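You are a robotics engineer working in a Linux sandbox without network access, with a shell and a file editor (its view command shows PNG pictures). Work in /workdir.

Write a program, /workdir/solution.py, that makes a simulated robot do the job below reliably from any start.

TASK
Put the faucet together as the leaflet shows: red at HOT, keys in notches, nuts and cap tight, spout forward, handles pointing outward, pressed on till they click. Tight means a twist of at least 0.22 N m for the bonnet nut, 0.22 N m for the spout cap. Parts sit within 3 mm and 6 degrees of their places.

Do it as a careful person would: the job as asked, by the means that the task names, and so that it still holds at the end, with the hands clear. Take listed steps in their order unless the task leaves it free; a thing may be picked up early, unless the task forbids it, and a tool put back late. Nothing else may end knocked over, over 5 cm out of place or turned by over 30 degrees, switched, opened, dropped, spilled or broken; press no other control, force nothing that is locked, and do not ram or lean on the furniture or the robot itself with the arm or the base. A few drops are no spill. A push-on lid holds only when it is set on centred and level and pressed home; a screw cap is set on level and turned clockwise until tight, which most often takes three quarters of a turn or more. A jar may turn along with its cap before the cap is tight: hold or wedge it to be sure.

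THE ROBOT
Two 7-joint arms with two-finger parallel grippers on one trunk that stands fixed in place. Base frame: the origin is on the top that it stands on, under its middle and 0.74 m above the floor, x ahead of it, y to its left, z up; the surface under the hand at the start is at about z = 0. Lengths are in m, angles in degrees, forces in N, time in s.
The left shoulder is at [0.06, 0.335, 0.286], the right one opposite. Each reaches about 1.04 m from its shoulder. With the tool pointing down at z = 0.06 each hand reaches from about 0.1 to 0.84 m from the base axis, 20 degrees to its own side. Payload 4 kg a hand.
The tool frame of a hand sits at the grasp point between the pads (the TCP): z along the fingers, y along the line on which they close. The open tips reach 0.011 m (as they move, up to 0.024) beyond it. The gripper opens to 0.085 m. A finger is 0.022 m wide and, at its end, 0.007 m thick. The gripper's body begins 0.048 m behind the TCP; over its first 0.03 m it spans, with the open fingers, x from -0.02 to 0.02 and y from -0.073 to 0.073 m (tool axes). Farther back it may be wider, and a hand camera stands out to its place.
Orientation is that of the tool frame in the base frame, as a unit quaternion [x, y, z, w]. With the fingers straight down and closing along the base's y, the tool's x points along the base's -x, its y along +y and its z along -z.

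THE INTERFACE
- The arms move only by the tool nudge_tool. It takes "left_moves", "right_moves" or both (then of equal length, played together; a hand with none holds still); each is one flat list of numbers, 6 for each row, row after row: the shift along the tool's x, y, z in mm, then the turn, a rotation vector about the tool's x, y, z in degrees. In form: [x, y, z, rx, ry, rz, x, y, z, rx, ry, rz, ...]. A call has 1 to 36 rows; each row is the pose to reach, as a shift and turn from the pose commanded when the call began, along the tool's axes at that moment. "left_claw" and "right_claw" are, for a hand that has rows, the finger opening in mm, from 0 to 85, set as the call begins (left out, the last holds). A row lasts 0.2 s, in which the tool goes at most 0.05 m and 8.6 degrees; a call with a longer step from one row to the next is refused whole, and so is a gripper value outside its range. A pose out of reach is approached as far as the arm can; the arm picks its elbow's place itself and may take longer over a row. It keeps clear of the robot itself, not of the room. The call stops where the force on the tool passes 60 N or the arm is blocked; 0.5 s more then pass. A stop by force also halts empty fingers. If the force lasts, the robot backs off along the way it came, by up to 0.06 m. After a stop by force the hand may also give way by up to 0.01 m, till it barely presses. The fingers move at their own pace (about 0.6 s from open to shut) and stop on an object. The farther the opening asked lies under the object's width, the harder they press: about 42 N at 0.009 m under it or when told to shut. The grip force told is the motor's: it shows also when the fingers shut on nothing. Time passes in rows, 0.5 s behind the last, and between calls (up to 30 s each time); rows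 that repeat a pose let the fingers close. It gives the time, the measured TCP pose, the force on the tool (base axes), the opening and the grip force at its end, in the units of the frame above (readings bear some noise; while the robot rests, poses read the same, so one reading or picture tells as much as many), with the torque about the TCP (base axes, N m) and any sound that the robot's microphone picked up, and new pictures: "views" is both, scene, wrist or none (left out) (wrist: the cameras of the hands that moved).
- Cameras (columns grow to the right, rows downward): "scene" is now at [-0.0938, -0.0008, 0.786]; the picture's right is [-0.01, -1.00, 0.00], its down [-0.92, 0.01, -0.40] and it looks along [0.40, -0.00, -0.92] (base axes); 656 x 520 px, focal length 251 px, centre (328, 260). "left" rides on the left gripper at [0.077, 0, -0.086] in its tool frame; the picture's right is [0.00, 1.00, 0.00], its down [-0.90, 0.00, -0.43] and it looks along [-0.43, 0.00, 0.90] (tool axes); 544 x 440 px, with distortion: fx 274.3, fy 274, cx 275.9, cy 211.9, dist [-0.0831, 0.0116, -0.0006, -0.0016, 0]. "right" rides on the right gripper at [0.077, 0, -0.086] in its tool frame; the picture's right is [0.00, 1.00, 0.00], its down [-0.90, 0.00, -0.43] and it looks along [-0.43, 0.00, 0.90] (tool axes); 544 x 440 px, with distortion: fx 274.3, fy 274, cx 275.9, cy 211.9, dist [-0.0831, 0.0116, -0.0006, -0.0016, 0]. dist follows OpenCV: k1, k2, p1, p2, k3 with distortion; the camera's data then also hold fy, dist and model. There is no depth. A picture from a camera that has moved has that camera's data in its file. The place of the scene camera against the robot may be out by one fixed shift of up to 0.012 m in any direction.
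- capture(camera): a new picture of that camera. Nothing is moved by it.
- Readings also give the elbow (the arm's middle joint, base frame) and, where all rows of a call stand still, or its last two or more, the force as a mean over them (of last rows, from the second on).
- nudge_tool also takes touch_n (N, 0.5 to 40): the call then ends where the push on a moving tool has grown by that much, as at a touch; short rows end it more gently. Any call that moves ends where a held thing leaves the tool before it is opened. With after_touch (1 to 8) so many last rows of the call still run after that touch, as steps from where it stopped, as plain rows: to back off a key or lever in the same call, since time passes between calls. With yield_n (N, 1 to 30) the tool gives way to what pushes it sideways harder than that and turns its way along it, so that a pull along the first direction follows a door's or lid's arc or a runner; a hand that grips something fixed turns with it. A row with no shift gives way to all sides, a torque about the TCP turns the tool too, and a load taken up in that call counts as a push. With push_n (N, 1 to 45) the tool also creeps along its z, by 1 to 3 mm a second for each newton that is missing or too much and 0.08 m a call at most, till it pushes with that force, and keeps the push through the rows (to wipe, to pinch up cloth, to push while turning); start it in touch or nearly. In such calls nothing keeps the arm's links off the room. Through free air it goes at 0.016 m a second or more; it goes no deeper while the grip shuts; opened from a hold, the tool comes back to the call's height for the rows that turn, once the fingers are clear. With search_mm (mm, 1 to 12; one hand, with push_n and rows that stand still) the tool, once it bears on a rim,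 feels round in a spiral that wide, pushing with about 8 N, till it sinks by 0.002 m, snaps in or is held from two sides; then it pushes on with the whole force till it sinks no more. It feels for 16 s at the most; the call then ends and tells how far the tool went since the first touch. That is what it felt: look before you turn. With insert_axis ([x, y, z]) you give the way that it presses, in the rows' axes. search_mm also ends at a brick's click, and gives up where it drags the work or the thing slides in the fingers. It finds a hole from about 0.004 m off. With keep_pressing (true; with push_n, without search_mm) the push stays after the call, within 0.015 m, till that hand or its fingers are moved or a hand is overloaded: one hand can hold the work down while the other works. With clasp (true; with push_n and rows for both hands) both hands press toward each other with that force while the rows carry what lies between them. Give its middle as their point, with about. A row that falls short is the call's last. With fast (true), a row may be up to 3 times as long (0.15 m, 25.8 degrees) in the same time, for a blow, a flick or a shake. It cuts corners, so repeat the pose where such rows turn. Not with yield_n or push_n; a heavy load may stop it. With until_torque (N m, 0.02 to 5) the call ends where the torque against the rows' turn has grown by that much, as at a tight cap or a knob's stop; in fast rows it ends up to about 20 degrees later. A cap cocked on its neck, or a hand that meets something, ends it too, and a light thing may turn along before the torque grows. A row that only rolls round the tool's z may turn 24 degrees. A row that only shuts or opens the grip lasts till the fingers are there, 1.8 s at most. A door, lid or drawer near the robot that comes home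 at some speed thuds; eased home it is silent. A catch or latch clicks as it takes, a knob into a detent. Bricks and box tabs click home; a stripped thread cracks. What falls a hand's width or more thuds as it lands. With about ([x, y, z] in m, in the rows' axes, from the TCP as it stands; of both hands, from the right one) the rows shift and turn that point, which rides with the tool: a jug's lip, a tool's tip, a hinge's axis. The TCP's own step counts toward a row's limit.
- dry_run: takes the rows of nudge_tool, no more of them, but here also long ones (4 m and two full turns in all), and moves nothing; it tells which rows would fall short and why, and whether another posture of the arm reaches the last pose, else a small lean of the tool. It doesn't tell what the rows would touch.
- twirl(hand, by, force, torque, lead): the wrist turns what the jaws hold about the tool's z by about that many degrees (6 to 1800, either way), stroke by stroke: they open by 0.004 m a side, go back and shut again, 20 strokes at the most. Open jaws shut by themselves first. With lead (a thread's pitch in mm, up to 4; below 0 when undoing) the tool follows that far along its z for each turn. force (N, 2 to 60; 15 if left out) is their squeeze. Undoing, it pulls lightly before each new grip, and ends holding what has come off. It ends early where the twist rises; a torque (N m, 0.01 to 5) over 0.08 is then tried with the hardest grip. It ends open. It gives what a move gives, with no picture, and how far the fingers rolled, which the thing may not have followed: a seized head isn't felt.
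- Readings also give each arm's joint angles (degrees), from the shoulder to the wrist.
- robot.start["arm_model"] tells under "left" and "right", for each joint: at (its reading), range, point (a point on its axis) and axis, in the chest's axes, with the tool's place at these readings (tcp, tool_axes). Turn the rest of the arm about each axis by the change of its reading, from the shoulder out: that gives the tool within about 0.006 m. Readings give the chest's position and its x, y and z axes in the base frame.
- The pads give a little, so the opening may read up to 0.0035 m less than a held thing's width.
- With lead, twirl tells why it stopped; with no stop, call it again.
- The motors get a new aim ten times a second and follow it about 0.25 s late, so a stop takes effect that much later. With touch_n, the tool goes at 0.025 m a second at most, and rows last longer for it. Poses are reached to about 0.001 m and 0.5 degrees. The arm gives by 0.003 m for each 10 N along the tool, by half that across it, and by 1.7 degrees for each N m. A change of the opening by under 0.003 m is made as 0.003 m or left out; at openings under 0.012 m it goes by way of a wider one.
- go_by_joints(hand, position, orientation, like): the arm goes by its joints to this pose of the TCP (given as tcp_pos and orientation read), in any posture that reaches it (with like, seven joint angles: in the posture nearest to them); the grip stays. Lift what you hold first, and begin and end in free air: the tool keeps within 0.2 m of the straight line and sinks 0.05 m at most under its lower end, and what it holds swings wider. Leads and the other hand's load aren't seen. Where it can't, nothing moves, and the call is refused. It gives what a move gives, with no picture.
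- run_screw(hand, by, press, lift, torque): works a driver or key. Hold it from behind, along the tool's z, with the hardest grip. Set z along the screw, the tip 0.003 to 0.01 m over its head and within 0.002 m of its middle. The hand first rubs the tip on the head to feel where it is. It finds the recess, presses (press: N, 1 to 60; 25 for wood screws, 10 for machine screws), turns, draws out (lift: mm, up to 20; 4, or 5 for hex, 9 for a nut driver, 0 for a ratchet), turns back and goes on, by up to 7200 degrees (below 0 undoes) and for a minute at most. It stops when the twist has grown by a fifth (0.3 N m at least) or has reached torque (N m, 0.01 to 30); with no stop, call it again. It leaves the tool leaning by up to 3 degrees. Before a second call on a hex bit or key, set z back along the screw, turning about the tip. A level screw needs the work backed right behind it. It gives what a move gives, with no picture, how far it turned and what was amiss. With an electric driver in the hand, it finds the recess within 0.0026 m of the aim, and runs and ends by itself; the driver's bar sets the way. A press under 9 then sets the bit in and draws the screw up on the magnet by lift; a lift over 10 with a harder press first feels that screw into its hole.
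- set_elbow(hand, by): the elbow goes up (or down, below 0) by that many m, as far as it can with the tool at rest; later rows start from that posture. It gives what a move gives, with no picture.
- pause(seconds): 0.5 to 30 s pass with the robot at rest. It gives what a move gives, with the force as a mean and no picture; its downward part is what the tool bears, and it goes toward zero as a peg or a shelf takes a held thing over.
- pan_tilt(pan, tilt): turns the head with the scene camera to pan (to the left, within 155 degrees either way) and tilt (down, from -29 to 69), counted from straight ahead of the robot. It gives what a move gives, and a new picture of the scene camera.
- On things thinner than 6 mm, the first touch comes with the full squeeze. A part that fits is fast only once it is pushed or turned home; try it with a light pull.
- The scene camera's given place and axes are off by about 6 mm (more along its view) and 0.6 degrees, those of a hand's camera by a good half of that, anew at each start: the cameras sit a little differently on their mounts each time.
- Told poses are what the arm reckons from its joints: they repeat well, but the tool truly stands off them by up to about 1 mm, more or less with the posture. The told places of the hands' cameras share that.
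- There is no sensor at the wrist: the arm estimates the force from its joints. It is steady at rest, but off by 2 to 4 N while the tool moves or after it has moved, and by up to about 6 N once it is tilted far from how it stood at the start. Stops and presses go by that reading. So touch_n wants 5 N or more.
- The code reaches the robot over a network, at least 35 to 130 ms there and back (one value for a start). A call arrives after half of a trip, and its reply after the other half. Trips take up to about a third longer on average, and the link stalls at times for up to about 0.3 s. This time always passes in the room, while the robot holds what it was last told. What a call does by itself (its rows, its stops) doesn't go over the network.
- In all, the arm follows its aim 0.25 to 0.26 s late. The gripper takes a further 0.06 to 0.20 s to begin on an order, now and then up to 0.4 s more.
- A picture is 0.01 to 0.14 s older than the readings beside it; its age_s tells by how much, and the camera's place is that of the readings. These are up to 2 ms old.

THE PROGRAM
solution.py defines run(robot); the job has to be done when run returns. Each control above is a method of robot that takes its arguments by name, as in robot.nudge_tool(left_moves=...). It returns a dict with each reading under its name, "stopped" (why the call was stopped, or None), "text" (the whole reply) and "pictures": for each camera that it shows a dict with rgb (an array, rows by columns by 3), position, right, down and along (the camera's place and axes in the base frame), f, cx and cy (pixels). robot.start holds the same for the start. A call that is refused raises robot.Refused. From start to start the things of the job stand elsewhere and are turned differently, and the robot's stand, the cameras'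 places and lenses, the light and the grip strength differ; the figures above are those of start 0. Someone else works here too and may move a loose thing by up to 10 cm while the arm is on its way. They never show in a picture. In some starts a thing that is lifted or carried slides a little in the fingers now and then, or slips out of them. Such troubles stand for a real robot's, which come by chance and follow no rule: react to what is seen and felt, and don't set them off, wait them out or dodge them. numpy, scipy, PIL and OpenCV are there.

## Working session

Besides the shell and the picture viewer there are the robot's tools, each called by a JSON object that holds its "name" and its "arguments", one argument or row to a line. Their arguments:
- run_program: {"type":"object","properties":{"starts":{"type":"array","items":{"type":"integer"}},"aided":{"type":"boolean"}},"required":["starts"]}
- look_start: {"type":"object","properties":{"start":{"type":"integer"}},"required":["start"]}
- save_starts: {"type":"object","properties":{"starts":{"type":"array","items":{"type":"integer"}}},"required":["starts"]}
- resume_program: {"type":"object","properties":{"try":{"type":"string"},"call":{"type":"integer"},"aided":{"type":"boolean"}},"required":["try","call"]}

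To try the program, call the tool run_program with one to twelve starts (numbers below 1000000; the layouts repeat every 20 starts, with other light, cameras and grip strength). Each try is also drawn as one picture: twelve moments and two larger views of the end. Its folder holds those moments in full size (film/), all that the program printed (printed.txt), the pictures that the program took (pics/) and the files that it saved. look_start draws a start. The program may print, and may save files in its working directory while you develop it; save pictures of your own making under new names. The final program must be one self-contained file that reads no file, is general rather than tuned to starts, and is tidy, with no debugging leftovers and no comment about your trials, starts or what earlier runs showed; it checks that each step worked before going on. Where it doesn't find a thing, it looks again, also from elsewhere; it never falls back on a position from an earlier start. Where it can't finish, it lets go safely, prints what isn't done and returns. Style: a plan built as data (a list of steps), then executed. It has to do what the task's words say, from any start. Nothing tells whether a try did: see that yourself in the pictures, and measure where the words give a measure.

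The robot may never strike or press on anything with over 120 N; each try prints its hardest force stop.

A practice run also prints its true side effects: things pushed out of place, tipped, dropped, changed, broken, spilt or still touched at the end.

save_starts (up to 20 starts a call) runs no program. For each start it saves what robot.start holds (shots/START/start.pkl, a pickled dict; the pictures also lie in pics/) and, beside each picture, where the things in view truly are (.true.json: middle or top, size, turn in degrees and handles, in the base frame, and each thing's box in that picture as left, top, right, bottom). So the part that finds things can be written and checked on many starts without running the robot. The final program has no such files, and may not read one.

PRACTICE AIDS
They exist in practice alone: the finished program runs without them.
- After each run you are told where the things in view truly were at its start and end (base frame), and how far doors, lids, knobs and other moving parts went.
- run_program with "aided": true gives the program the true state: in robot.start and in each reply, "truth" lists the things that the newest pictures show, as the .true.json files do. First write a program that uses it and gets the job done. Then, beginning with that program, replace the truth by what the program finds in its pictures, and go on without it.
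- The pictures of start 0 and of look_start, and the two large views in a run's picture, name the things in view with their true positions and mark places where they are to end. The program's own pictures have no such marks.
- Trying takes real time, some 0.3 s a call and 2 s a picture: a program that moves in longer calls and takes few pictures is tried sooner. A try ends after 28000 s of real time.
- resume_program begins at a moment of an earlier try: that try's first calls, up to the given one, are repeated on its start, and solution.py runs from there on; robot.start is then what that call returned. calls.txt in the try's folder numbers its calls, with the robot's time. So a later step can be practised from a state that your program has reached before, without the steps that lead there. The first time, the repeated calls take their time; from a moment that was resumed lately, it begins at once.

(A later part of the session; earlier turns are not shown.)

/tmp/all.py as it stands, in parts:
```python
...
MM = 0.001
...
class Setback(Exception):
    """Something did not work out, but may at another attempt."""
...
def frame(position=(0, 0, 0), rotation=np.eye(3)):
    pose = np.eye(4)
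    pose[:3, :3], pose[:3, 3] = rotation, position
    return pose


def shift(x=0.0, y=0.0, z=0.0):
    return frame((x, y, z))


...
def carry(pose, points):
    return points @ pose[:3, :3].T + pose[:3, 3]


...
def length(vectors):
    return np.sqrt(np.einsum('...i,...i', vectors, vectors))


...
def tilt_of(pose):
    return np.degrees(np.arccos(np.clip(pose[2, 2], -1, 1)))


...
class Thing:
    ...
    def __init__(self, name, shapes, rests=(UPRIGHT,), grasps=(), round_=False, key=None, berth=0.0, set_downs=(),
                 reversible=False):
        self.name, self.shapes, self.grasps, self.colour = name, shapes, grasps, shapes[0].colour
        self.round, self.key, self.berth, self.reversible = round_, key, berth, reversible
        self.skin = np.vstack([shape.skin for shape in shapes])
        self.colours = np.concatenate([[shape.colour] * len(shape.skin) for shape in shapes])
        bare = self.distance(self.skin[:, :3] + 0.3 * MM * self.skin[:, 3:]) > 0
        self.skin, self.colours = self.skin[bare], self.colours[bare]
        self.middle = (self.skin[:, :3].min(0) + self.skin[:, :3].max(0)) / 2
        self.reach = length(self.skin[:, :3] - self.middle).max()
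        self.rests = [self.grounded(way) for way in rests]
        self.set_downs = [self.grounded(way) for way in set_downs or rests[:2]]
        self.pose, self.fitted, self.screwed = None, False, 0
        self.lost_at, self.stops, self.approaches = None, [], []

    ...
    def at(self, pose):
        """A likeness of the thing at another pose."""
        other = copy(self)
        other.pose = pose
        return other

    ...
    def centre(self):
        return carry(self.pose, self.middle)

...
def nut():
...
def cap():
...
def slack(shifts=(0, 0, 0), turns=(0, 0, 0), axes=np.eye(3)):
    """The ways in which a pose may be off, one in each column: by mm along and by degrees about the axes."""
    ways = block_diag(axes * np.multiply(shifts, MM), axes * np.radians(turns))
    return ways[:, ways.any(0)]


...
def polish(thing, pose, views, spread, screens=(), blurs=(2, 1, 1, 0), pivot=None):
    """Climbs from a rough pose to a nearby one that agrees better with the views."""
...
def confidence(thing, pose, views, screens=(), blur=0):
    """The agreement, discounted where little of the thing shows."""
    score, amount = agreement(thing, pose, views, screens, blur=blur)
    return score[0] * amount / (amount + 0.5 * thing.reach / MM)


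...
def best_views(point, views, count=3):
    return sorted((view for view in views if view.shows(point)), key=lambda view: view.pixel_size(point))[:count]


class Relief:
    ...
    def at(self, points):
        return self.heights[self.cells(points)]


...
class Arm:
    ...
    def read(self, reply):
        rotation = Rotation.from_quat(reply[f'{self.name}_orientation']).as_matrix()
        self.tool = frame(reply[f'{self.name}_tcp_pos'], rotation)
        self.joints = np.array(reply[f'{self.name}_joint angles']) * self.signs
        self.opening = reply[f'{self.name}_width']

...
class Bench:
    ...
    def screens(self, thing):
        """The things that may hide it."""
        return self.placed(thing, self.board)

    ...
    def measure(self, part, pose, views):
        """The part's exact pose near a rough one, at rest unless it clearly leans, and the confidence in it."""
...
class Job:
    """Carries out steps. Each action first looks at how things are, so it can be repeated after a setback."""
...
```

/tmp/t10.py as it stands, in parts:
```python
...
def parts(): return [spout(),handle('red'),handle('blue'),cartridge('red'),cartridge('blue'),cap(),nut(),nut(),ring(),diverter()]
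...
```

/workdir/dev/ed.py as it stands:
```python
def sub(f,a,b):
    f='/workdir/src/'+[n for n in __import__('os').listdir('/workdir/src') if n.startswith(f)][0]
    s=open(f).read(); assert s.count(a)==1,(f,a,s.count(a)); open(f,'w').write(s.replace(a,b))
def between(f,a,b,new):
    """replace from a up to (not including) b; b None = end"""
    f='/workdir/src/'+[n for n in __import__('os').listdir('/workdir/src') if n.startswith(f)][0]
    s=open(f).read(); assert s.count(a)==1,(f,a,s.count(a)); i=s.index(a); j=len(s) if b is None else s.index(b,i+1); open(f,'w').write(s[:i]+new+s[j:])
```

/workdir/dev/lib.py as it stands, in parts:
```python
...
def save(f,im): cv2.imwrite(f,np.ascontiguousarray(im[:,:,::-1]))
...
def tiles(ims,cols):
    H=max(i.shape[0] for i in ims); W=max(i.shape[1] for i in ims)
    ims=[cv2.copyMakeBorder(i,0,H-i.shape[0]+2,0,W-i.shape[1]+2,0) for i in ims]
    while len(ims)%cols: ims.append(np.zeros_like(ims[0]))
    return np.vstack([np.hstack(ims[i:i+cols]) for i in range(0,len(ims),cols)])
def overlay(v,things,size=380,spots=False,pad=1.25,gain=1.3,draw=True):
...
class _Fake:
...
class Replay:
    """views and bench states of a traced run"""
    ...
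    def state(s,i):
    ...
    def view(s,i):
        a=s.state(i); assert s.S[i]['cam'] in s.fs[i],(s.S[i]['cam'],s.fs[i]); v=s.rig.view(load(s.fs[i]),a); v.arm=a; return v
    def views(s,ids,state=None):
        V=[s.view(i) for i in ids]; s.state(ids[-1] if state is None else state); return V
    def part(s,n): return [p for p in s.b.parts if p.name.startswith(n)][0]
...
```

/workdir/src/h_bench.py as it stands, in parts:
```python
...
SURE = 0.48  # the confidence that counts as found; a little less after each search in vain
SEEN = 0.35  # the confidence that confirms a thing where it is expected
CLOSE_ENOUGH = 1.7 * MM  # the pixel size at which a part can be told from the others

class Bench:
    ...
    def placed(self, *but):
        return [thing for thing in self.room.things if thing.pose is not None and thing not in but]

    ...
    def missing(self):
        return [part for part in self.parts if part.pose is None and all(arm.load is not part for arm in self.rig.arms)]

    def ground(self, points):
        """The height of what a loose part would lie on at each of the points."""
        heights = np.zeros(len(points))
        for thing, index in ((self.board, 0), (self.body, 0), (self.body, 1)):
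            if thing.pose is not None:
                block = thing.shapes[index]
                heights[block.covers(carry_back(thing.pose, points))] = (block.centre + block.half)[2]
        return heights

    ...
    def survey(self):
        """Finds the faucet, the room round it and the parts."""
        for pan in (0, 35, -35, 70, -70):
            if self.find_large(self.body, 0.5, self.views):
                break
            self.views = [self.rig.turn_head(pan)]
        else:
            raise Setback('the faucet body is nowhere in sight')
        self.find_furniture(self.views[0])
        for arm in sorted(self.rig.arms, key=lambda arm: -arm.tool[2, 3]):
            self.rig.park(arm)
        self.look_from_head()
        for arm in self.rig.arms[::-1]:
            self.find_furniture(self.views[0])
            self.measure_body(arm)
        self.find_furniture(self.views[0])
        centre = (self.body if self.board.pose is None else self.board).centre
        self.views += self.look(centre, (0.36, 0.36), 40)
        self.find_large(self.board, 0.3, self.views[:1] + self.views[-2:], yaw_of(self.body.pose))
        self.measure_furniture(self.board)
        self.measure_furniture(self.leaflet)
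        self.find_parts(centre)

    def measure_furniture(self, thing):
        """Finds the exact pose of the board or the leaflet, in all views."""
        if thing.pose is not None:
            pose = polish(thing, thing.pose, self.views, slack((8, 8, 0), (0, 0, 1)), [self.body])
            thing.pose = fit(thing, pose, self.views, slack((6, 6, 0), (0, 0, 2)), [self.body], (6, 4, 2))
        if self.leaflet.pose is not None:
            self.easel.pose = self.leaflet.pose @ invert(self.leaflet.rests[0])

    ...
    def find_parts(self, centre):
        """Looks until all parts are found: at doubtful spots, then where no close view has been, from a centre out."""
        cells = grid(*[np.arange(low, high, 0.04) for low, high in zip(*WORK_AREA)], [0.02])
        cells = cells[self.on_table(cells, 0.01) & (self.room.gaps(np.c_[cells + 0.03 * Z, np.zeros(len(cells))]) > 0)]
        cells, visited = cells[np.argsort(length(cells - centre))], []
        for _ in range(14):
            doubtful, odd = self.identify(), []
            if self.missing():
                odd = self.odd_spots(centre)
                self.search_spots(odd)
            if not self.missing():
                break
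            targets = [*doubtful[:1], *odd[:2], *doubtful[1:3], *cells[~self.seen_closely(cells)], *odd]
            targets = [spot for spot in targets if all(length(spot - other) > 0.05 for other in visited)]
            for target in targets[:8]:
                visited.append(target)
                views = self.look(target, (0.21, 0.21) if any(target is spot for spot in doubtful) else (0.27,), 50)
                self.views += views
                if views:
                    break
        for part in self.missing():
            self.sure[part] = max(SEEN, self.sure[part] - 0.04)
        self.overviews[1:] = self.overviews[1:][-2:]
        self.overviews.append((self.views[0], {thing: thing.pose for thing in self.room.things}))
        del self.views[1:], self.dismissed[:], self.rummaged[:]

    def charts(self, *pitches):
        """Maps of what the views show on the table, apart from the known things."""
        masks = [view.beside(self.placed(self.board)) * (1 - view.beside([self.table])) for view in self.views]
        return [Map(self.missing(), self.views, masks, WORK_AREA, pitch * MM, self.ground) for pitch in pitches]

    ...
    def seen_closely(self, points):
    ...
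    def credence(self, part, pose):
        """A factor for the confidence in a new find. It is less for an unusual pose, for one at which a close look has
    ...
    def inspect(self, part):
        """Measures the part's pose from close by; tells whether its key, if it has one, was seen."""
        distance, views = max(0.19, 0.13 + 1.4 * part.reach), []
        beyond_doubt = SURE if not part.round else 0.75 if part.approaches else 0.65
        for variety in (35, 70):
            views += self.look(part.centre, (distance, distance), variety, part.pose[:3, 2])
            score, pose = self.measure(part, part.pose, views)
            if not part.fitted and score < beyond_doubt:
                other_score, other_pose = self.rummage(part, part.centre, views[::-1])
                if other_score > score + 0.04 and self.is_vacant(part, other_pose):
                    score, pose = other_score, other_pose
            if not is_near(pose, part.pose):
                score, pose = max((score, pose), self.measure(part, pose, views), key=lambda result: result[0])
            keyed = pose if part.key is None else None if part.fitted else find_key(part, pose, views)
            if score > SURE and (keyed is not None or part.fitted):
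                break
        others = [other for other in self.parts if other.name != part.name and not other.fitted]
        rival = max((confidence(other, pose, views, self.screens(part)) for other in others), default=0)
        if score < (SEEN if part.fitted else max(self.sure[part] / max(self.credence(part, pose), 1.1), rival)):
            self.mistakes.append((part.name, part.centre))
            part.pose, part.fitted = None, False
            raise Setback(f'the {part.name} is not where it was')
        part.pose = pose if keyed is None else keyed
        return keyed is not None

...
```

View /tmp/o.png

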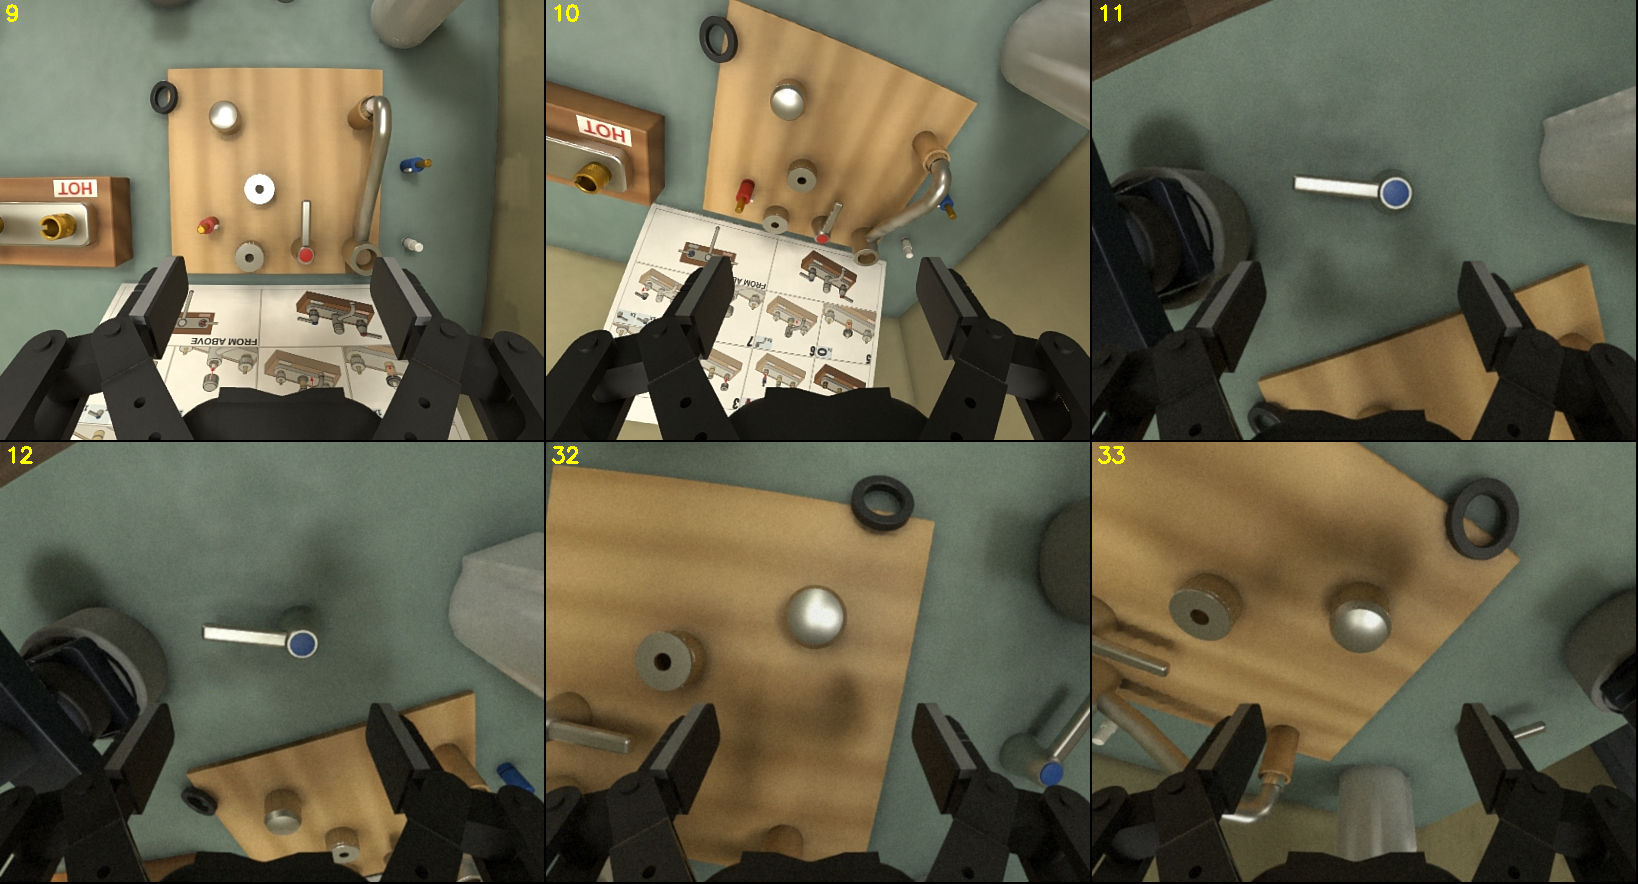

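```bash
cd /workdir && cat > /tmp/t85.py <<'EOF'
exec(open('/workdir/dev/lib.py').read())
R=Replay('022_start404')
ims=[]
for ids,st in (([9,10],13),([32,33],33),([41,42],42)):
    V=R.views(ids,st); b=R.b
    N,C=nut(),cap()
    for spot in ((307,129),(213,84)):
        for p in b.parts:
            if p.pose is not None and length(p.centre[:2]-np.array(spot)*MM)<0.02: p.pose=None
        for t in (N,C):
            pose=shift(spot[0]*MM,spot[1]*MM,9*MM)
            vs=best_views(carry(pose,t.middle),V)
            if not vs: continue
            q=polish(t,pose,vs,slack((6,6,0)),b.screens(t)); s,m=b.measure(t,pose,vs)
            print(ids,spot,t.name,f'{confidence(t,q,vs,b.screens(t)):.2f} measured {s:.2f}',(m[:3,3]*1000).round(),round(tilt_of(m)))
            if ids[0]<40:
                t.pose=q
                ims+=[overlay(v,[t],200,spots=True) for v in V]
save('/tmp/o.png',tiles(ims,8))
EOF
python3 /tmp/t85.py
```

```text
[9, 10] (307, 129) bonnet nut 0.69 measured 0.69 [308. 127.   8.] 0
[9, 10] (307, 129) spout cap 0.68 measured 0.68 [308. 126.   9.] 0
[9, 10] (213, 84) bonnet nut 0.58 measured 0.58 [213.  81.   9.] 0
[9, 10] (213, 84) spout cap 0.71 measured 0.71 [214.  81.   9.] 0
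[32, 33] (307, 129) bonnet nut 0.60 measured 0.60 [308. 130.   9.] 0
[32, 33] (307, 129) spout cap 0.49 measured 0.50 [307. 129.   8.] 0
[32, 33] (213, 84) bonnet nut 0.43 measured 0.45 [212.  86.  10.] 6
[32, 33] (213, 84) spout cap 0.66 measured 0.65 [214.  84.   9.] 0
[41, 42] (307, 129) bonnet nut 0.66 measured 0.66 [308. 129.   9.] 0
[41, 42] (307, 129) spout cap 0.56 measured 0.56 [308. 129.   9.] 0
[41, 42] (213, 84) bonnet nut 0.48 measured 0.51 [213.  87.  15.] 9
[41, 42] (213, 84) spout cap 0.66 measured 0.66 [214.  83.  10.] 0
```

View /tmp/o.png

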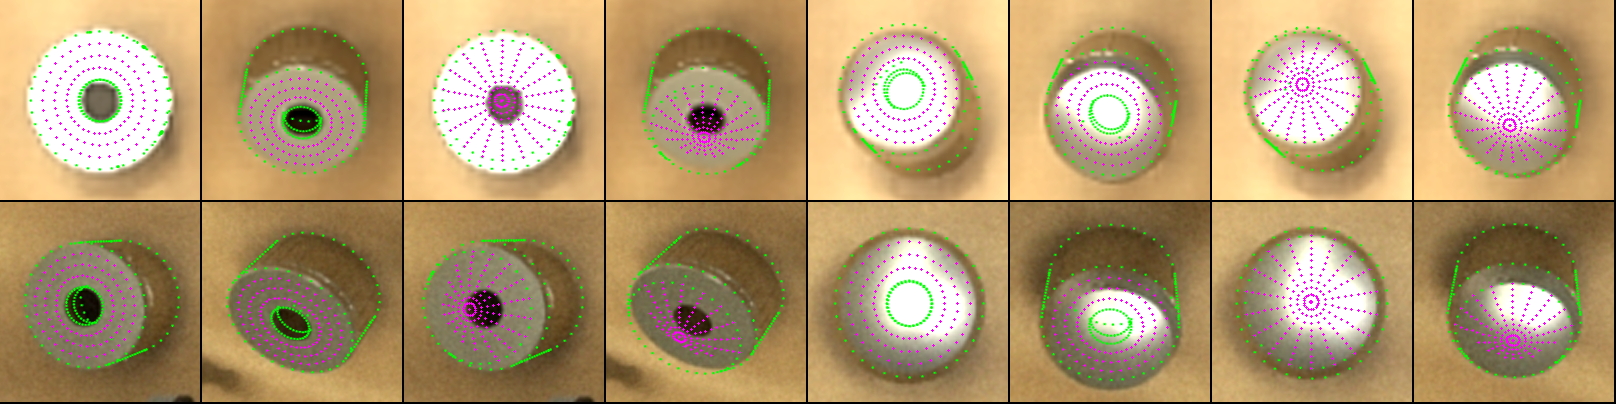

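```bash
cd /workdir && cat > /tmp/t84.py <<'EOF'
exec(open('/workdir/dev/lib.py').read())
R=Replay('022_start400')
ims=[]
for st in (111,141,149,176):
    R.state(st); p=R.part('red h'); print(st,p.pose is not None and ((p.centre*1000).round(),round(tilt_of(p.pose))))
for i in (111,112,116,117,120,121):
    v=R.view(i); im=v.rgb.copy(); cv2.putText(im,str(i),(5,20),0,.7,(255,255,0),2); ims.append(im)
save('/tmp/o.png',tiles(ims,3))
EOF
python3 /tmp/t84.py; head -30 runs/022_start400/trace.txt | cut -c1-130
```

```text
111 (array([405., 178.,  22.]), 101)
141 (array([ 453., -108.,   75.]), 81)
149 (array([404., 179.,  21.]), 101)
176 (array([405., 178.,  22.]), 101)
   0.0 #0 FIND THE FAUCET AND ITS PARTS [wall 2 cpu 2 rss 113]
  85.5 #24     rummage spout v9 v10 [215.  313.5  15. ] 0.47 
  85.5 #24     rummage blue handle v9 v10 [215.  313.5  15. ] 0.41 
  85.5 #24     rummage diverter v9 v10 [215.  313.5  15. ] 0.22 
 129.8 #29     rummage blue handle v10 v9 [ 96. 142.  15.] 0.46 
 129.8 #29     rummage diverter v10 v9 [ 96. 142.  15.] 0.29 
 129.8 #29     rummage blue handle v8 v1 v5 [ 607. -390.   15.] 0.23 
 129.8 #29     rummage diverter v8 v1 v5 [ 607. -390.   15.] 0.10 
 172.1 #33     rummage blue handle v13 v14 v10 [ 99.5 138.5  15. ] 0.44 
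 172.1 #33     rummage blue handle v13 v14 v9 [82.  12.5 15. ] 0.33 
 172.1 #33     rummage blue handle v11 v12 v9 [194.  334.5  15. ] 0.26 
 217.6 #39   found; missing [] v16 cpu 419
 217.6 #39 RED CARTRIDGE INTO HOT, KEY IN THE NOTCH [wall 1082 cpu 419 rss 410]
 251.9 #45   inspect red cartridge v17 v18 0.77 at [ 167.7 -234.9    0.4] tilt 0  
 251.9 #45   move left final cost 3.3 lean 0>0 open 34
 267.4 #49   confirm v19 0.75 
 273.0 #52   closed 9.9/10.0
 279.6 #56   grip v20 0.47 z 116.5 moved [-0.4  0.1 -0.   0.1  0.   0. ] 
 279.6 #56   socket [0.2 0.1 0.2] 0.74 
 284.7 #58   lowered 0.4
 295.9 #65   inspect red cartridge v21 v22 0.67 at [ 351.  -159.9   72.1] tilt 0 NOKEY 
 295.9 #65 BLUE CARTRIDGE INTO COLD, KEY IN THE NOTCH [wall 1168 cpu 425 rss 410]
 309.5 #70   inspect blue cartridge v23 v24 0.74 at [191.4 120.8   9.1] tilt 0  
 309.5 #70   move right final cost 3.4 lean 0>0 open 34
 322.2 #73   confirm v25 0.82 
 327.6 #76   closed 9.9/10.0
 341.9 #81   grip v26 0.56 z 117.6 moved [ 0.2  0.9  0.1 -0.2 -0.3 -0. ] 
 341.9 #81   socket [-0.1 -0.  -0.2] 0.76 
 346.4 #83     nudge_tool stopped in row 10 (right hand): touch   [0.6, 0.9, 0.1]
 346.4 #83   lowered 10.1
```

View /tmp/o.png

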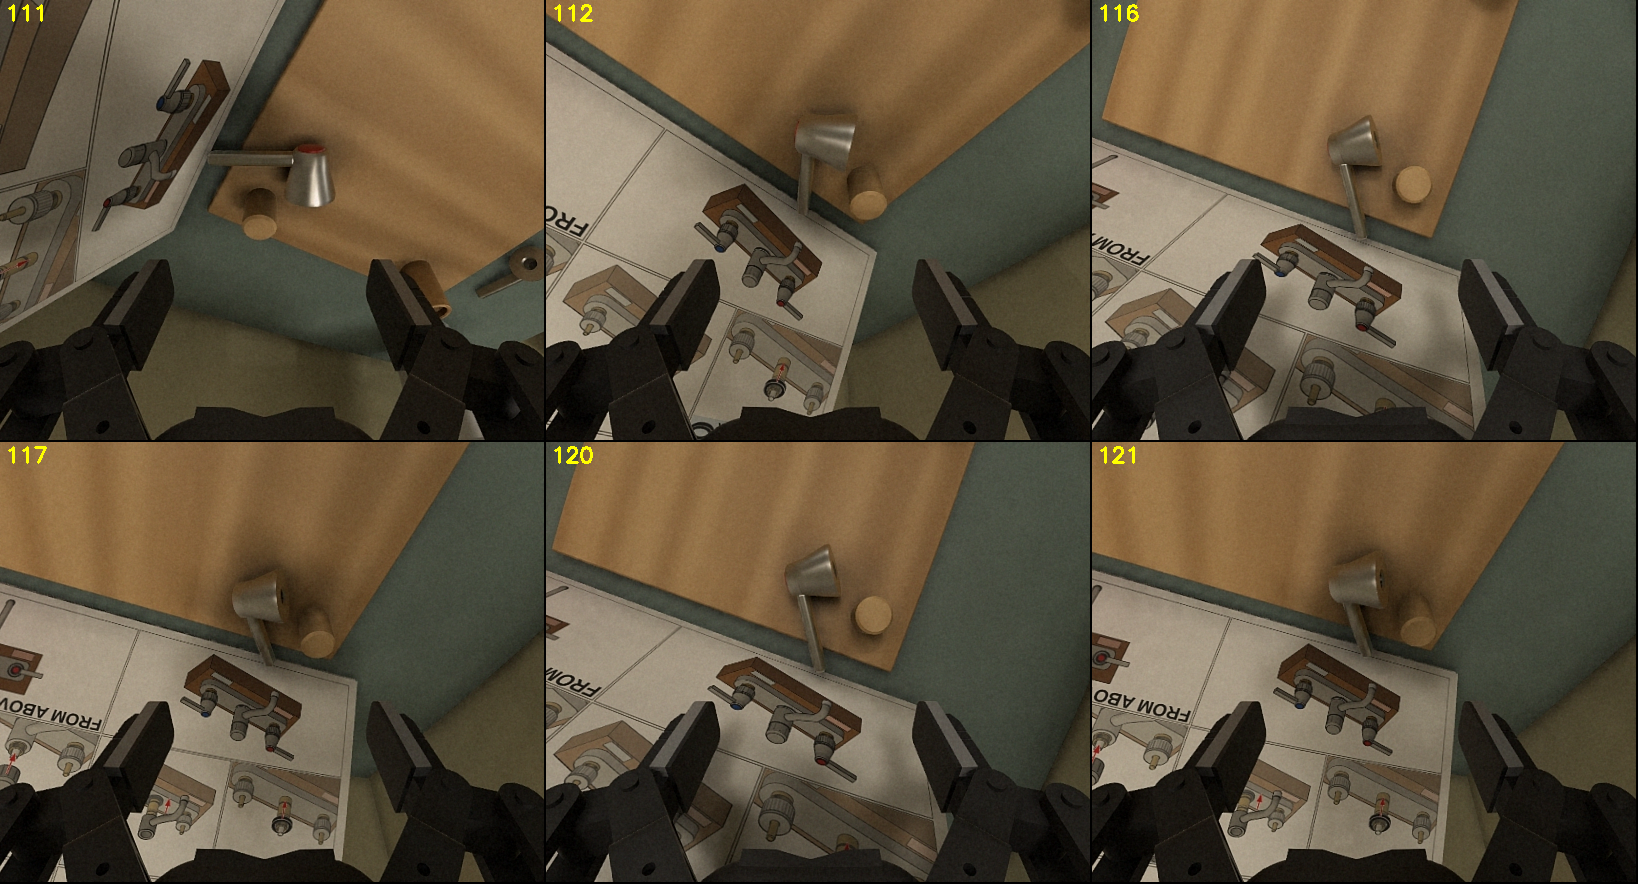

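```bash
cd /workdir && cat > /tmp/t85.py <<'EOF'
exec(open('/workdir/dev/lib.py').read())
R=Replay('022_start400')
ims=[]
for ids in ([111,112],[149,150],[176,177]):
    V=R.views(ids); b=R.b; p=R.part('red h'); o=R.part('blue h')
    s,m=b.measure(p,p.pose,V)
    print(ids,f'{s:.3f} conf {confidence(p,m,V,b.screens(p)):.3f} rival {confidence(o,m,V,b.screens(p)):.3f}',[ (round(confidence(p,m,[v],b.screens(p)),2),round(confidence(o,m,[v],b.screens(p)),2)) for v in V],tilt_of(m),(o.centre*1000).round(),tilt_of(o.pose))
    p.pose=m; ims+=[overlay(v,[p],300,spots=True) for v in V]
save('/tmp/o.png',tiles(ims,3))
EOF
python3 /tmp/t85.py
```

```text
[111, 112] 0.537 conf 0.567 rival 0.567 [(np.float64(0.55), np.float64(0.55)), (np.float64(0.48), np.float64(0.48))] 100.0982898751022 [101. 166.  12.] 101.0
[149, 150] 0.562 conf 0.592 rival 0.592 [(np.float64(0.56), np.float64(0.56)), (np.float64(0.52), np.float64(0.52))] 100.45010132422576 [101. 166.  12.] 101.0
[176, 177] 0.566 conf 0.596 rival 0.596 [(np.float64(0.56), np.float64(0.56)), (np.float64(0.54), np.float64(0.54))] 100.49159076034084 [101. 166.  12.] 101.0
```

```bash
cd /workdir
python3 - <<'EOF'
exec(open('/workdir/dev/ed.py').read())
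sub('h','''    def ground(self, points):''','''    def look_alikes(self, part):
        """The other loose parts that a loose one may be taken for."""
        return [other for other in self.parts if not (part.fitted or other.fitted) and other.name != part.name
                and other.colour == part.colour and abs(other.reach - part.reach) < 0.005]

    def ground(self, points):''')
sub('h','''        for part in self.missing():
            self.sure[part] = max(SEEN, self.sure[part] - 0.04)
''','''        self.undo_mix_ups()
        for part in self.missing():
            self.sure[part] = max(SEEN, self.sure[part] - 0.04)
''')
sub('h','''    def charts(self, *pitches):''','''    def undo_mix_ups(self):
        """Swaps look-alikes that fit better in each other's places."""
        for one, other in itertools.combinations(self.placed(), 2):
            if other in self.look_alikes(one) and self.seen_closely(np.array([one.centre, other.centre])).all():
                gain, poses = 0, {}
                for part, rival in ((one, other), (other, one)):
                    views = best_views(part.centre, self.views)
                    score, poses[rival] = self.instead_of(part, rival, views)
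                    gain += score - self.measure(part, part.pose, views)[0]
                if gain > CLEARLY_BETTER:
                    one.pose, other.pose = poses[one], poses[other]

    def instead_of(self, part, rival, views):
        """The confidence in a rival being where the part seems to be, and its pose there."""
        pose, part.pose = part.pose, None
        result = self.measure(rival, frame(pose[:3, :3] @ (part.middle - rival.middle)) @ pose, views)
        part.pose = pose
        return result

    def charts(self, *pitches):''')
sub('h','''CLOSE_ENOUGH =''','''CLEARLY_BETTER = 0.04  # the gain in confidence that overturns a belief
CLOSE_ENOUGH =''')
sub('h','other_score > score + 0.04 and','other_score > score + CLEARLY_BETTER and')
between('h',"        others = [other for other in self.parts if other.name != part.name and not other.fitted]","        return keyed is not None",'''        least = SEEN if part.fitted else self.sure[part] / max(self.credence(part, pose), 1.1)
        part.pose, spot = pose if keyed is None else keyed, part.centre
        rivals = [other for other in self.look_alikes(part)
                  if self.instead_of(part, other, views)[0] > score + CLEARLY_BETTER]
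        if score < least or rivals:
            self.mistakes.append((part.name, spot))
            for each in (part, *rivals):
                each.pose, each.fitted = None, False
            raise Setback(f'the {part.name} is not where it was')
''')
sub('h','''        self.measure_furniture(self.board)
        for part in self.parts:
''','''        self.measure_furniture(self.board)
        for part in self.missing():
            for other in self.look_alikes(part) if self.sure[part] < SURE else ():
                other.pose = None
        for part in self.parts:
''')
EOF
grep -n -A32 "def inspect" src/h_bench.py; cat dev/ed.py
```

```text
426:    def inspect(self, part):
427-        """Measures the part's pose from close by; tells whether its key, if it has one, was seen."""
428-        distance, views = max(0.19, 0.13 + 1.4 * part.reach), []
429-        beyond_doubt = SURE if not part.round else 0.75 if part.approaches else 0.65
430-        for variety in (35, 70):
431-            views += self.look(part.centre, (distance, distance), variety, part.pose[:3, 2])
432-            score, pose = self.measure(part, part.pose, views)
433-            if not part.fitted and score < beyond_doubt:
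434-                other_score, other_pose = self.rummage(part, part.centre, views[::-1])
435-                if other_score > score + CLEARLY_BETTER and self.is_vacant(part, other_pose):
436-                    score, pose = other_score, other_pose
437-            if not is_near(pose, part.pose):
438-                score, pose = max((score, pose), self.measure(part, pose, views), key=lambda result: result[0])
439-            keyed = pose if part.key is None else None if part.fitted else find_key(part, pose, views)
440-            if score > SURE and (keyed is not None or part.fitted):
441-                break
442-        least = SEEN if part.fitted else self.sure[part] / max(self.credence(part, pose), 1.1)
443-        part.pose, spot = pose if keyed is None else keyed, part.centre
444-        rivals = [other for other in self.look_alikes(part)
445-                  if self.instead_of(part, other, views)[0] > score + CLEARLY_BETTER]
446-        if score < least or rivals:
447-            self.mistakes.append((part.name, spot))
448-            for each in (part, *rivals):
449-                each.pose, each.fitted = None, False
450-            raise Setback(f'the {part.name} is not where it was')
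451-        return keyed is not None
452-
453-    def confirm(self, part, view):
454-        """Checks that the part is still there, and corrects its pose for the hand that took the view."""
455-        screens = self.screens(part)
456-        pose = fit(part, part.pose, [view], slack((1.5, 1.5, 0.3), (0, 0, 1)), screens, (3, 2, 1.5))
457-        score, amount = agreement(part, pose, [view], screens)
458-        if amount > 25 and score[0] < SEEN * (1 if tilt_of(pose) < 30 else 0.6):
def sub(f,a,b):
    f='/workdir/src/'+[n for n in __import__('os').listdir('/workdir/src') if n.startswith(f)][0]
    s=open(f).read(); assert s.count(a)==1,(f,a,s.count(a)); open(f,'w').write(s.replace(a,b))
def between(f,a,b,new):
    """replace from a up to (not including) b; b None = end"""
    f='/workdir/src/'+[n for n in __import__('os').listdir('/workdir/src') if n.startswith(f)][0]
    s=open(f).read(); assert s.count(a)==1,(f,a,s.count(a)); i=s.index(a); j=len(s) if b is None else s.index(b,i+1); open(f,'w').write(s[:i]+new+s[j:])
```

```bash
cd /workdir && python3 - <<'EOF'
exec(open('/workdir/dev/ed.py').read())
sub('h',"and other.colour == part.colour and abs(other.reach - part.reach) < 0.005]","and np.abs(other.size - part.size).max() < 0.012]")
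sub('b',"""        self.middle = (self.skin[:, :3].min(0) + self.skin[:, :3].max(0)) / 2
""","""        self.size = np.ptp(self.skin[:, :3], axis=0)
        self.middle = self.skin[:, :3].min(0) + self.size / 2
""")
EOF
cat > /tmp/t86.py <<'EOF'
exec(open('/workdir/dev/lib.py').read())
import re
from multiprocessing import Pool
def one(d):
    out=[]
    try: R=Replay(os.path.basename(d))
    except Exception as e: return out
    for line in open(d+'/trace.txt'):
        m=re.search(r'inspect (.*?) ((?:v\d+ )+)([\d.]+) at \[(.*?)\] tilt (\d+)(.*)',line)
        if not m: continue
        ids=[int(x[1:]) for x in m[2].split()]; at=np.array(m[4].split(),float)*MM; tilt=int(m[5])
        if at[2]>0.065 or max(ids)+1>=len(R.S): continue
        try: V=R.views(sorted(ids),max(ids)+1)
        except Exception as e: continue
        c=[p for p in R.b.parts if p.name==m[1] and p.pose is not None]
        if not c: continue
        p=min(c,key=lambda p:length(p.pose[:3,3]-at))
        if length(p.pose[:3,3]-at)>0.003: continue
        for o in {o.name:o for o in R.b.look_alikes(p)}.values():
            s0=R.b.measure(p,p.pose,V)[0]; s1=R.b.instead_of(p,o,V)[0]
            out.append((os.path.basename(d),m[1],ids,tilt,float(round(s0,2)),float(round(s1,2))))
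    return out
if __name__=='__main__':
    b=Job(_Fake()).bench
    print({p.name:[o.name for o in b.look_alikes(p)] for p in b.parts})
    ds=[d for d in sorted(glob.glob('/workdir/runs/0*')) if os.path.exists(d+'/views.pkl') and os.path.basename(d)[:3]>='016']
    with Pool(2) as P: res=sum(P.map(one,ds,1),[])
    print(len(res))
    for r in sorted(res,key=lambda r:r[4]-r[5])[:22]: print(r)
EOF
timeout 575 python3 /tmp/t86.py
```

```text
{'spout': [], 'red handle': ['blue handle'], 'blue handle': ['red handle'], 'red cartridge': ['blue cartridge'], 'blue cartridge': ['red cartridge'], 'spout cap': ['bonnet nut', 'bonnet nut'], 'bonnet nut': ['spout cap'], 'bearing ring': [], 'diverter': []}
292
('022_start404', 'bonnet nut', [41, 42], 9, 0.5, 0.66)
('017_start0', 'bonnet nut', [89, 88, 87, 86], 9, 0.45, 0.45)
('022_start406', 'red handle', [115, 116], 101, 0.48, 0.48)
('017_start15', 'bonnet nut', [49, 48], 90, 0.55, 0.54)
('016_start0', 'bonnet nut', [55, 56], 90, 0.47, 0.45)
('017_start3', 'bonnet nut', [64, 63], 90, 0.55, 0.53)
('016_start0', 'bonnet nut', [60, 61], 90, 0.49, 0.45)
('017_start1', 'bonnet nut', [97, 96], 90, 0.5, 0.46)
('021_start319', 'bonnet nut', [43, 42], 90, 0.53, 0.48)
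('021_start319', 'bonnet nut', [51, 50], 90, 0.53, 0.47)
('018_start117', 'bonnet nut', [25, 26], 0, 0.76, 0.67)
('016_start0', 'bonnet nut', [42, 43], 152, 0.75, 0.65)
('017_start1', 'bonnet nut', [74, 75], 0, 0.7, 0.6)
('017_start17', 'bonnet nut', [81, 82], 0, 0.77, 0.67)
('017_start17', 'bonnet nut', [95, 96], 0, 0.77, 0.67)
('017_start3', 'bonnet nut', [53, 54], 0, 0.75, 0.65)
('018_start107', 'bonnet nut', [25, 26], 0, 0.76, 0.66)
('020_start206', 'bonnet nut', [30, 31], 0, 0.66, 0.56)
('021_start301', 'bonnet nut', [25, 26], 0, 0.78, 0.68)
('021_start307', 'bonnet nut', [32, 33], 0, 0.65, 0.55)
('017_start8', 'bonnet nut', [72, 71], 90, 0.55, 0.45)
('021_start319', 'bonnet nut', [46, 47], 90, 0.55, 0.45)
```

```bash
cd /workdir && cat > /tmp/t87.py <<'EOF'
exec(open('/workdir/dev/lib.py').read())
import re
from multiprocessing import Pool
def one(d):
    out=[]
    R=Replay(os.path.basename(d))
    m=re.search(r'found; missing .*? v(\d+)',open(d+'/trace.txt').read())
    if not m or int(m[1])+1>=len(R.S): return out
    n=int(m[1]); b=R.b
    b.views=R.views(list(range(n+1)),n+1)
    for one,other in itertools.combinations(b.placed(),2):
        if other in b.look_alikes(one):
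            seen=b.seen_closely(np.array([one.centre,other.centre])).all(); gain=0
            for part,rival in ((one,other),(other,one)):
                views=best_views(part.centre,b.views)
                gain+=b.instead_of(part,rival,views)[0]-b.measure(part,part.pose,views)[0]
            out.append((os.path.basename(d),one.name,other.name,bool(seen),float(round(gain,2))))
    if '404' in d:
        b.undo_mix_ups(); print([(p.name,(p.centre*1000).round().tolist()) for p in b.parts[5:8]])
    return out
if __name__=='__main__':
    ds=[d for d in sorted(glob.glob('/workdir/runs/0*')) if os.path.exists(d+'/views.pkl') and os.path.basename(d)[:3]>='018']
    with Pool(2) as P: res=sum(P.map(one,ds,1),[])
    print(len(res),sum(not r[3] for r in res))
    for r in sorted(res,key=lambda r:-r[4])[:12]: print(r)
EOF
time timeout 575 python3 /tmp/t87.py
```

```text
[('spout cap', [215.0, 84.0, 26.0]), ('bonnet nut', [400.0, 113.0, 21.0]), ('bonnet nut', [309.0, 128.0, 21.0])]
140 35
('022_start404', 'spout cap', 'bonnet nut', True, 0.13)
('022_start404', 'spout cap', 'bonnet nut', True, -0.04)
('020_start204', 'spout cap', 'bonnet nut', True, -0.12)
('022_start403', 'spout cap', 'bonnet nut', True, -0.12)
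('021_start311', 'spout cap', 'bonnet nut', True, -0.13)
('018_start110', 'spout cap', 'bonnet nut', True, -0.14)
('020_start203', 'spout cap', 'bonnet nut', True, -0.14)
('022_start409', 'spout cap', 'bonnet nut', True, -0.14)
('018_start113', 'spout cap', 'bonnet nut', True, -0.16)
('020_start200', 'spout cap', 'bonnet nut', True, -0.16)
('021_start314', 'spout cap', 'bonnet nut', True, -0.16)
('022_start403', 'spout cap', 'bonnet nut', True, -0.16)
real	6m55.072s
user	12m10.976s
sys	0m1.605s
```

```bash
cd /workdir && f(){ grep -v "socket\| grip v\|lowered" runs/022_start$1/trace.txt | grep -B$3 -A$4 "$2" | cut -c1-150; }; echo == 400; f 400 "did not come along" 7 22; echo == 406; f 406 "red handle is not in sight" 22 16; echo == 410; f 410 "met something" 6 8;  f 410 "not where it was" 4 8
```

```text
== 400
 614.7 #185     twirl the twist at the wrist rose to the torque asked for  192.0
 616.4 #186 BONNET NUT TIGHT AT COLD [wall 1681 cpu 454 rss 410]
 627.0 #192   inspect bonnet nut v52 v53 0.79 at [377.2  73.5   9.2] tilt 0  
 627.0 #192   move right final cost 3.4 lean 0>0 open 62
 634.5 #195   confirm v54 0.62 
 640.6 #198   closed 39.1/38.5
 642.3 #199     nudge_tool stopped in row 6 (right hand): the held thing left the tool; the comma   [1.8, 1.1, -0.9]
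 645.4 #201 SETBACK the bonnet nut did not come along
 667.7 #207   found; missing [] v57 cpu 465
 679.2 #211     rummage bonnet nut v59 v58 [377.5  73.9  50.9] 0.70 
 679.2 #211   inspect bonnet nut v58 v59 0.70 at [378.4  71.6   8.6] tilt 0  
 679.2 #211   move right final cost 3.6 lean 0>0 open 62
 696.4 #215 SETBACK the bonnet nut has moved
 726.5 #225   found; missing [] v65 cpu 483
 737.4 #229     rummage bonnet nut v67 v66 [325.   96.6  21. ] 0.65 
 737.4 #229   inspect bonnet nut v67 v66 0.65 at [325.1  96.9   9. ] tilt 0  
 737.4 #229   move right final cost 3.4 lean 0>0 open 62
 755.5 #234   confirm v68 0.79 
 761.5 #237   closed 39.1/38.5
 774.5 #243     nudge_tool stopped in row 16 (right hand): touch   [1.7, 1.5, -0.7]
 788.3 #250   inspect bonnet nut v70 v71 0.76 at [ 350.6 -361.9   92.1] tilt 0  
 793.6 #253   confirm v72 0.77 
 863.8 #256     twirl None  910.0
 900.2 #257     twirl the twist at the wrist rose to the torque asked for  192.0
 901.8 #258 DIVERTER INTO THE POST [wall 2115 cpu 494 rss 410]
 918.0 #264   inspect diverter v73 v74 0.86 at [85.1 -3.2  0. ] tilt 0  
 918.0 #264   move right final cost 13.2 lean 20>20 open 36
 932.9 #268   confirm v75 0.72 
 938.5 #271   closed 11.9/12.0
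 953.8 #277     nudge_tool stopped in row 13 (right hand): touch   [-0.5, 0.2, 2.1]
== 406
1126.1 #337   closed 13.3/12.7
1129.5 #339     go_by_joints stopped (right hand): the held thing left the tool; the commanded pose  
1129.5 #339 SETBACK the right arm was stopped: stopped (right hand): the held thing left the tool; the commanded pose is now the measured one
1164.9 #354     rummage red handle v89 v90 [141.8 -71.4  15. ] 0.25 
1202.7 #359     rummage red handle v89 v92 v91 [ 94.3 -53.7 175. ] 0.06 
1241.4 #363     rummage red handle v94 v93 v87 [533.4 150.9  15. ] 0.47 
1241.4 #363     rummage red handle v93 v94 v87 [512.5 131.5  24. ] 0.47 
1241.4 #363     rummage red handle v94 v87 v88 [712.  138.5  15. ] 0.50 
1241.4 #363     rummage red handle v94 v93 v88 [432.  285.5  24. ] 0.34 
1278.7 #367     rummage red handle v95 v93 v96 [512.5 131.5  24. ] 0.47 
1278.7 #367     rummage red handle v89 v90 v92 [-82.5  23.   15. ] 0.28 
1278.7 #367     rummage red handle v96 v94 [379.5 -54.   15. ] 0.23 
1313.7 #369     rummage red handle v97 v87 v88 [768. 100.  15.] 0.46 
1313.7 #369     rummage red handle v89 v90 v94 [337.5 -36.5  15. ] 0.34 
1313.7 #369     rummage red handle v87 v88 [295.5 250.5  24. ] 0.19 
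1345.8 #371     rummage red handle v94 v87 v88 [239.5 198.   24. ] 0.25 
1345.8 #371     rummage red handle v90 v91 v92 [275.9 -76.1 109.4] 0.34 
1345.8 #371     rummage red handle v90 v89 v91 [ 204.1 -147.9  109.5] 0.48 
1379.0 #373     rummage red handle v92 v91 [ 132.2 -219.7  109.6] 0.48 
1430.7 #377     rummage red handle v90 v88 v94 [204.5 166.5  15. ] 0.30 
1595.5 #391     rummage red handle v89 v92 v91 [ 236.  -225.5   15. ] 0.21 
1660.3 #397   found; missing ['red handle'] v109 cpu 934
1660.3 #397 SETBACK the red handle is not in sight
1697.2 #410   found; missing [] v114 cpu 950
1716.4 #415   inspect red handle v115 v116 0.48 at [498.7 140.9  27.9] tilt 101  
1716.4 #415   move left to [163.7  57.1   8.6] tilt 28 cost 12.1 lean 13>62 open 60
1723.7 #418   confirm v117 0.53 
1728.9 #421   closed 35.6/35.5
1745.7 #427     nudge_tool stopped in row 8 (left hand): touchch   [-1.9, 1.1, -0.6]
1755.9 #434   inspect red handle v119 v120 0.58 at [179.3  47.7   0.1] tilt 0  
1755.9 #434   move left final cost 3.7 lean 0>0 open 37
1766.8 #438   confirm v121 0.71 
1771.9 #441   closed 12.7/12.7
1786.8 #447     nudge_tool stopped in row 10 (left hand): touchc   [1.0, 0.0, 0.1]
1795.9 #455   inspect red handle v124 v125 0.65 at [275.3 -76.2 114.5] tilt 0  
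1800.8 #458   confirm v126 0.72 
1807.4 #461     nudge_tool None snap  [-2.0, 5.1, 20.1]
1809.2 #462 BLUE HANDLE CLICKED ON AT COLD, OUTWARD [wall 3570 cpu 962 rss 404]
1818.3 #468   inspect blue handle v127 v128 0.65 at [406.8 196.2   9.4] tilt 0  
== 410
 568.3 #168   inspect diverter v41 v42 0.73 at [ 400.9 -208.3  113.9] tilt 0  
 568.3 #168 BEARING RING OVER THE POST [wall 1145 cpu 112 rss 345]
 578.2 #174   inspect bearing ring v43 v44 0.76 at [377.5 -11.8   5.9] tilt 13  
 578.2 #174   move left final cost 5.2 lean 13>0 open 68
 597.1 #178   confirm v45 0.77 
 601.0 #180     nudge_tool stopped in row 11 (left hand): touchc   [-1.9, 1.0, 0.7]
 602.7 #181 SETBACK the left hand met something on its way to the bearing ring
 620.7 #188   found; missing [] v48 cpu 123
 630.9 #192   inspect bearing ring v49 v50 0.75 at [376.9 -12.6   4.2] tilt 15  
 630.9 #192   move right final cost 7.2 lean 7>15 open 68
 638.8 #195   confirm v51 0.72 
 644.4 #198   closed 42.4/44.0
 668.7 #212   inspect bearing ring v53 v54 0.72 at [ 399.8 -210.1   71.7] tilt 0  
 668.7 #212 SPOUT OVER THE POST [wall 1272 cpu 129 rss 345]
 679.1 #217   inspect spout v55 v56 0.65 at [444.3 264.8   8.1] tilt 0  
 939.8 #307     nudge_tool None snap  [-5.5, -2.5, 21.3]
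 941.7 #308 BLUE HANDLE CLICKED ON AT COLD, OUTWARD [wall 1733 cpu 155 rss 345]
 950.0 #314     rummage blue handle v82 v81 [290.9 151.1  26.3] 0.28 
 979.7 #318     rummage blue handle v84 v83 v82 v81 [290.9 151.1  26.3] 0.27 
 979.7 #318 SETBACK the blue handle is not where it was
1031.4 #329   found; missing [] v89 cpu 212
1040.6 #333   inspect blue handle v90 v91 0.68 at [404.  125.6   8.6] tilt 0  
1040.6 #333   move right final cost 3.4 lean 0>0 open 37
1045.7 #336   confirm v92 0.72 
1051.2 #339   closed 12.7/12.7
1071.0 #345     nudge_tool stopped in row 10 (right hand): touch   [-0.9, 1.5, 1.3]
1082.5 #353   inspect blue handle v95 v96 0.67 at [ 399.4 -310.7  113.5] tilt 0  
1086.7 #356   confirm v97 0.76 
```

```bash
cd /workdir && cat dev/drop.py; free -g | head -2; du -sh runs; df -h /workdir | tail -1
```

```text
# ---- development only: drops each part once on its way, to practise the recovery
_WALL = 3900
ATTEMPTS = 6
_insert = Hands.insert
_dropped = set()
def _drop_then_insert(h, move, socket):
    arm, rig = move.arm, h.rig
    if arm.load in _dropped: return _insert(h, move, socket)
    _dropped.add(arm.load)
    rnd = np.random.default_rng(int(abs(arm.tool[:3, 3].sum()) * 1e6))
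    rig.park(rig.other(arm)); route = rig.route(arm, move.place.lifted)
    if route is None: raise Setback('no route for the drop')
    path = np.vstack([np.linspace(a, b, 20) for a, b in zip(route, route[1:])])
    tools = arm.skeleton(path)[2]; goal = path[int(rnd.uniform(0.05, 1) * (len(path) - 1))]
    for _ in range(30):
        k = int(rnd.uniform(0.05, 1) * (len(path) - 1)); tool = tools[k]
        lean = np.radians(rnd.uniform(10, 50)) * unit(np.r_[rnd.normal(size=2), 0])
        joints = arm.posture(displaced(tool, np.r_[0, 0, rnd.uniform(0, 0.03), lean]), path[k][2])
        if joints is not None and abs(joints - path[k]).max() < 70 and rig.clearance(arm, joints[None], 0.085)[0] > 0.015:
            goal = joints; break
    rig.travel(arm, goal); rig.set_fingers(arm, min(0.085, arm.opening + 0.04)); rig.nudge(arm, [arm.aim] * 3)
    raise Setback(f'DROPPED {arm.load.name} from {arm.tool[:3, 3] * 1000}')
Hands.insert = _drop_then_insert
for _s in PLAN: _s.actions = tuple(a for a in _s.actions if a not in (Job.screw, Job.press, Job.aim))
def run(robot):
    job = Job(robot)
    for step in PLAN:
        if step.actions and not job.carry_out(step):
            print('FAILED', step.words); _say('FAILED', step.words)
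            job.carry_out(PLAN[-1])
            for p in job.bench.missing(): p.pose = shift(2, 2, 0); p.fitted = True; job.done[p] = None
               total        used        free      shared  buff/cache   available
Mem:               3           0           3           0           0           3
2.6G	runs
/dev/vda        252G  4.2G   77G   6% /
```

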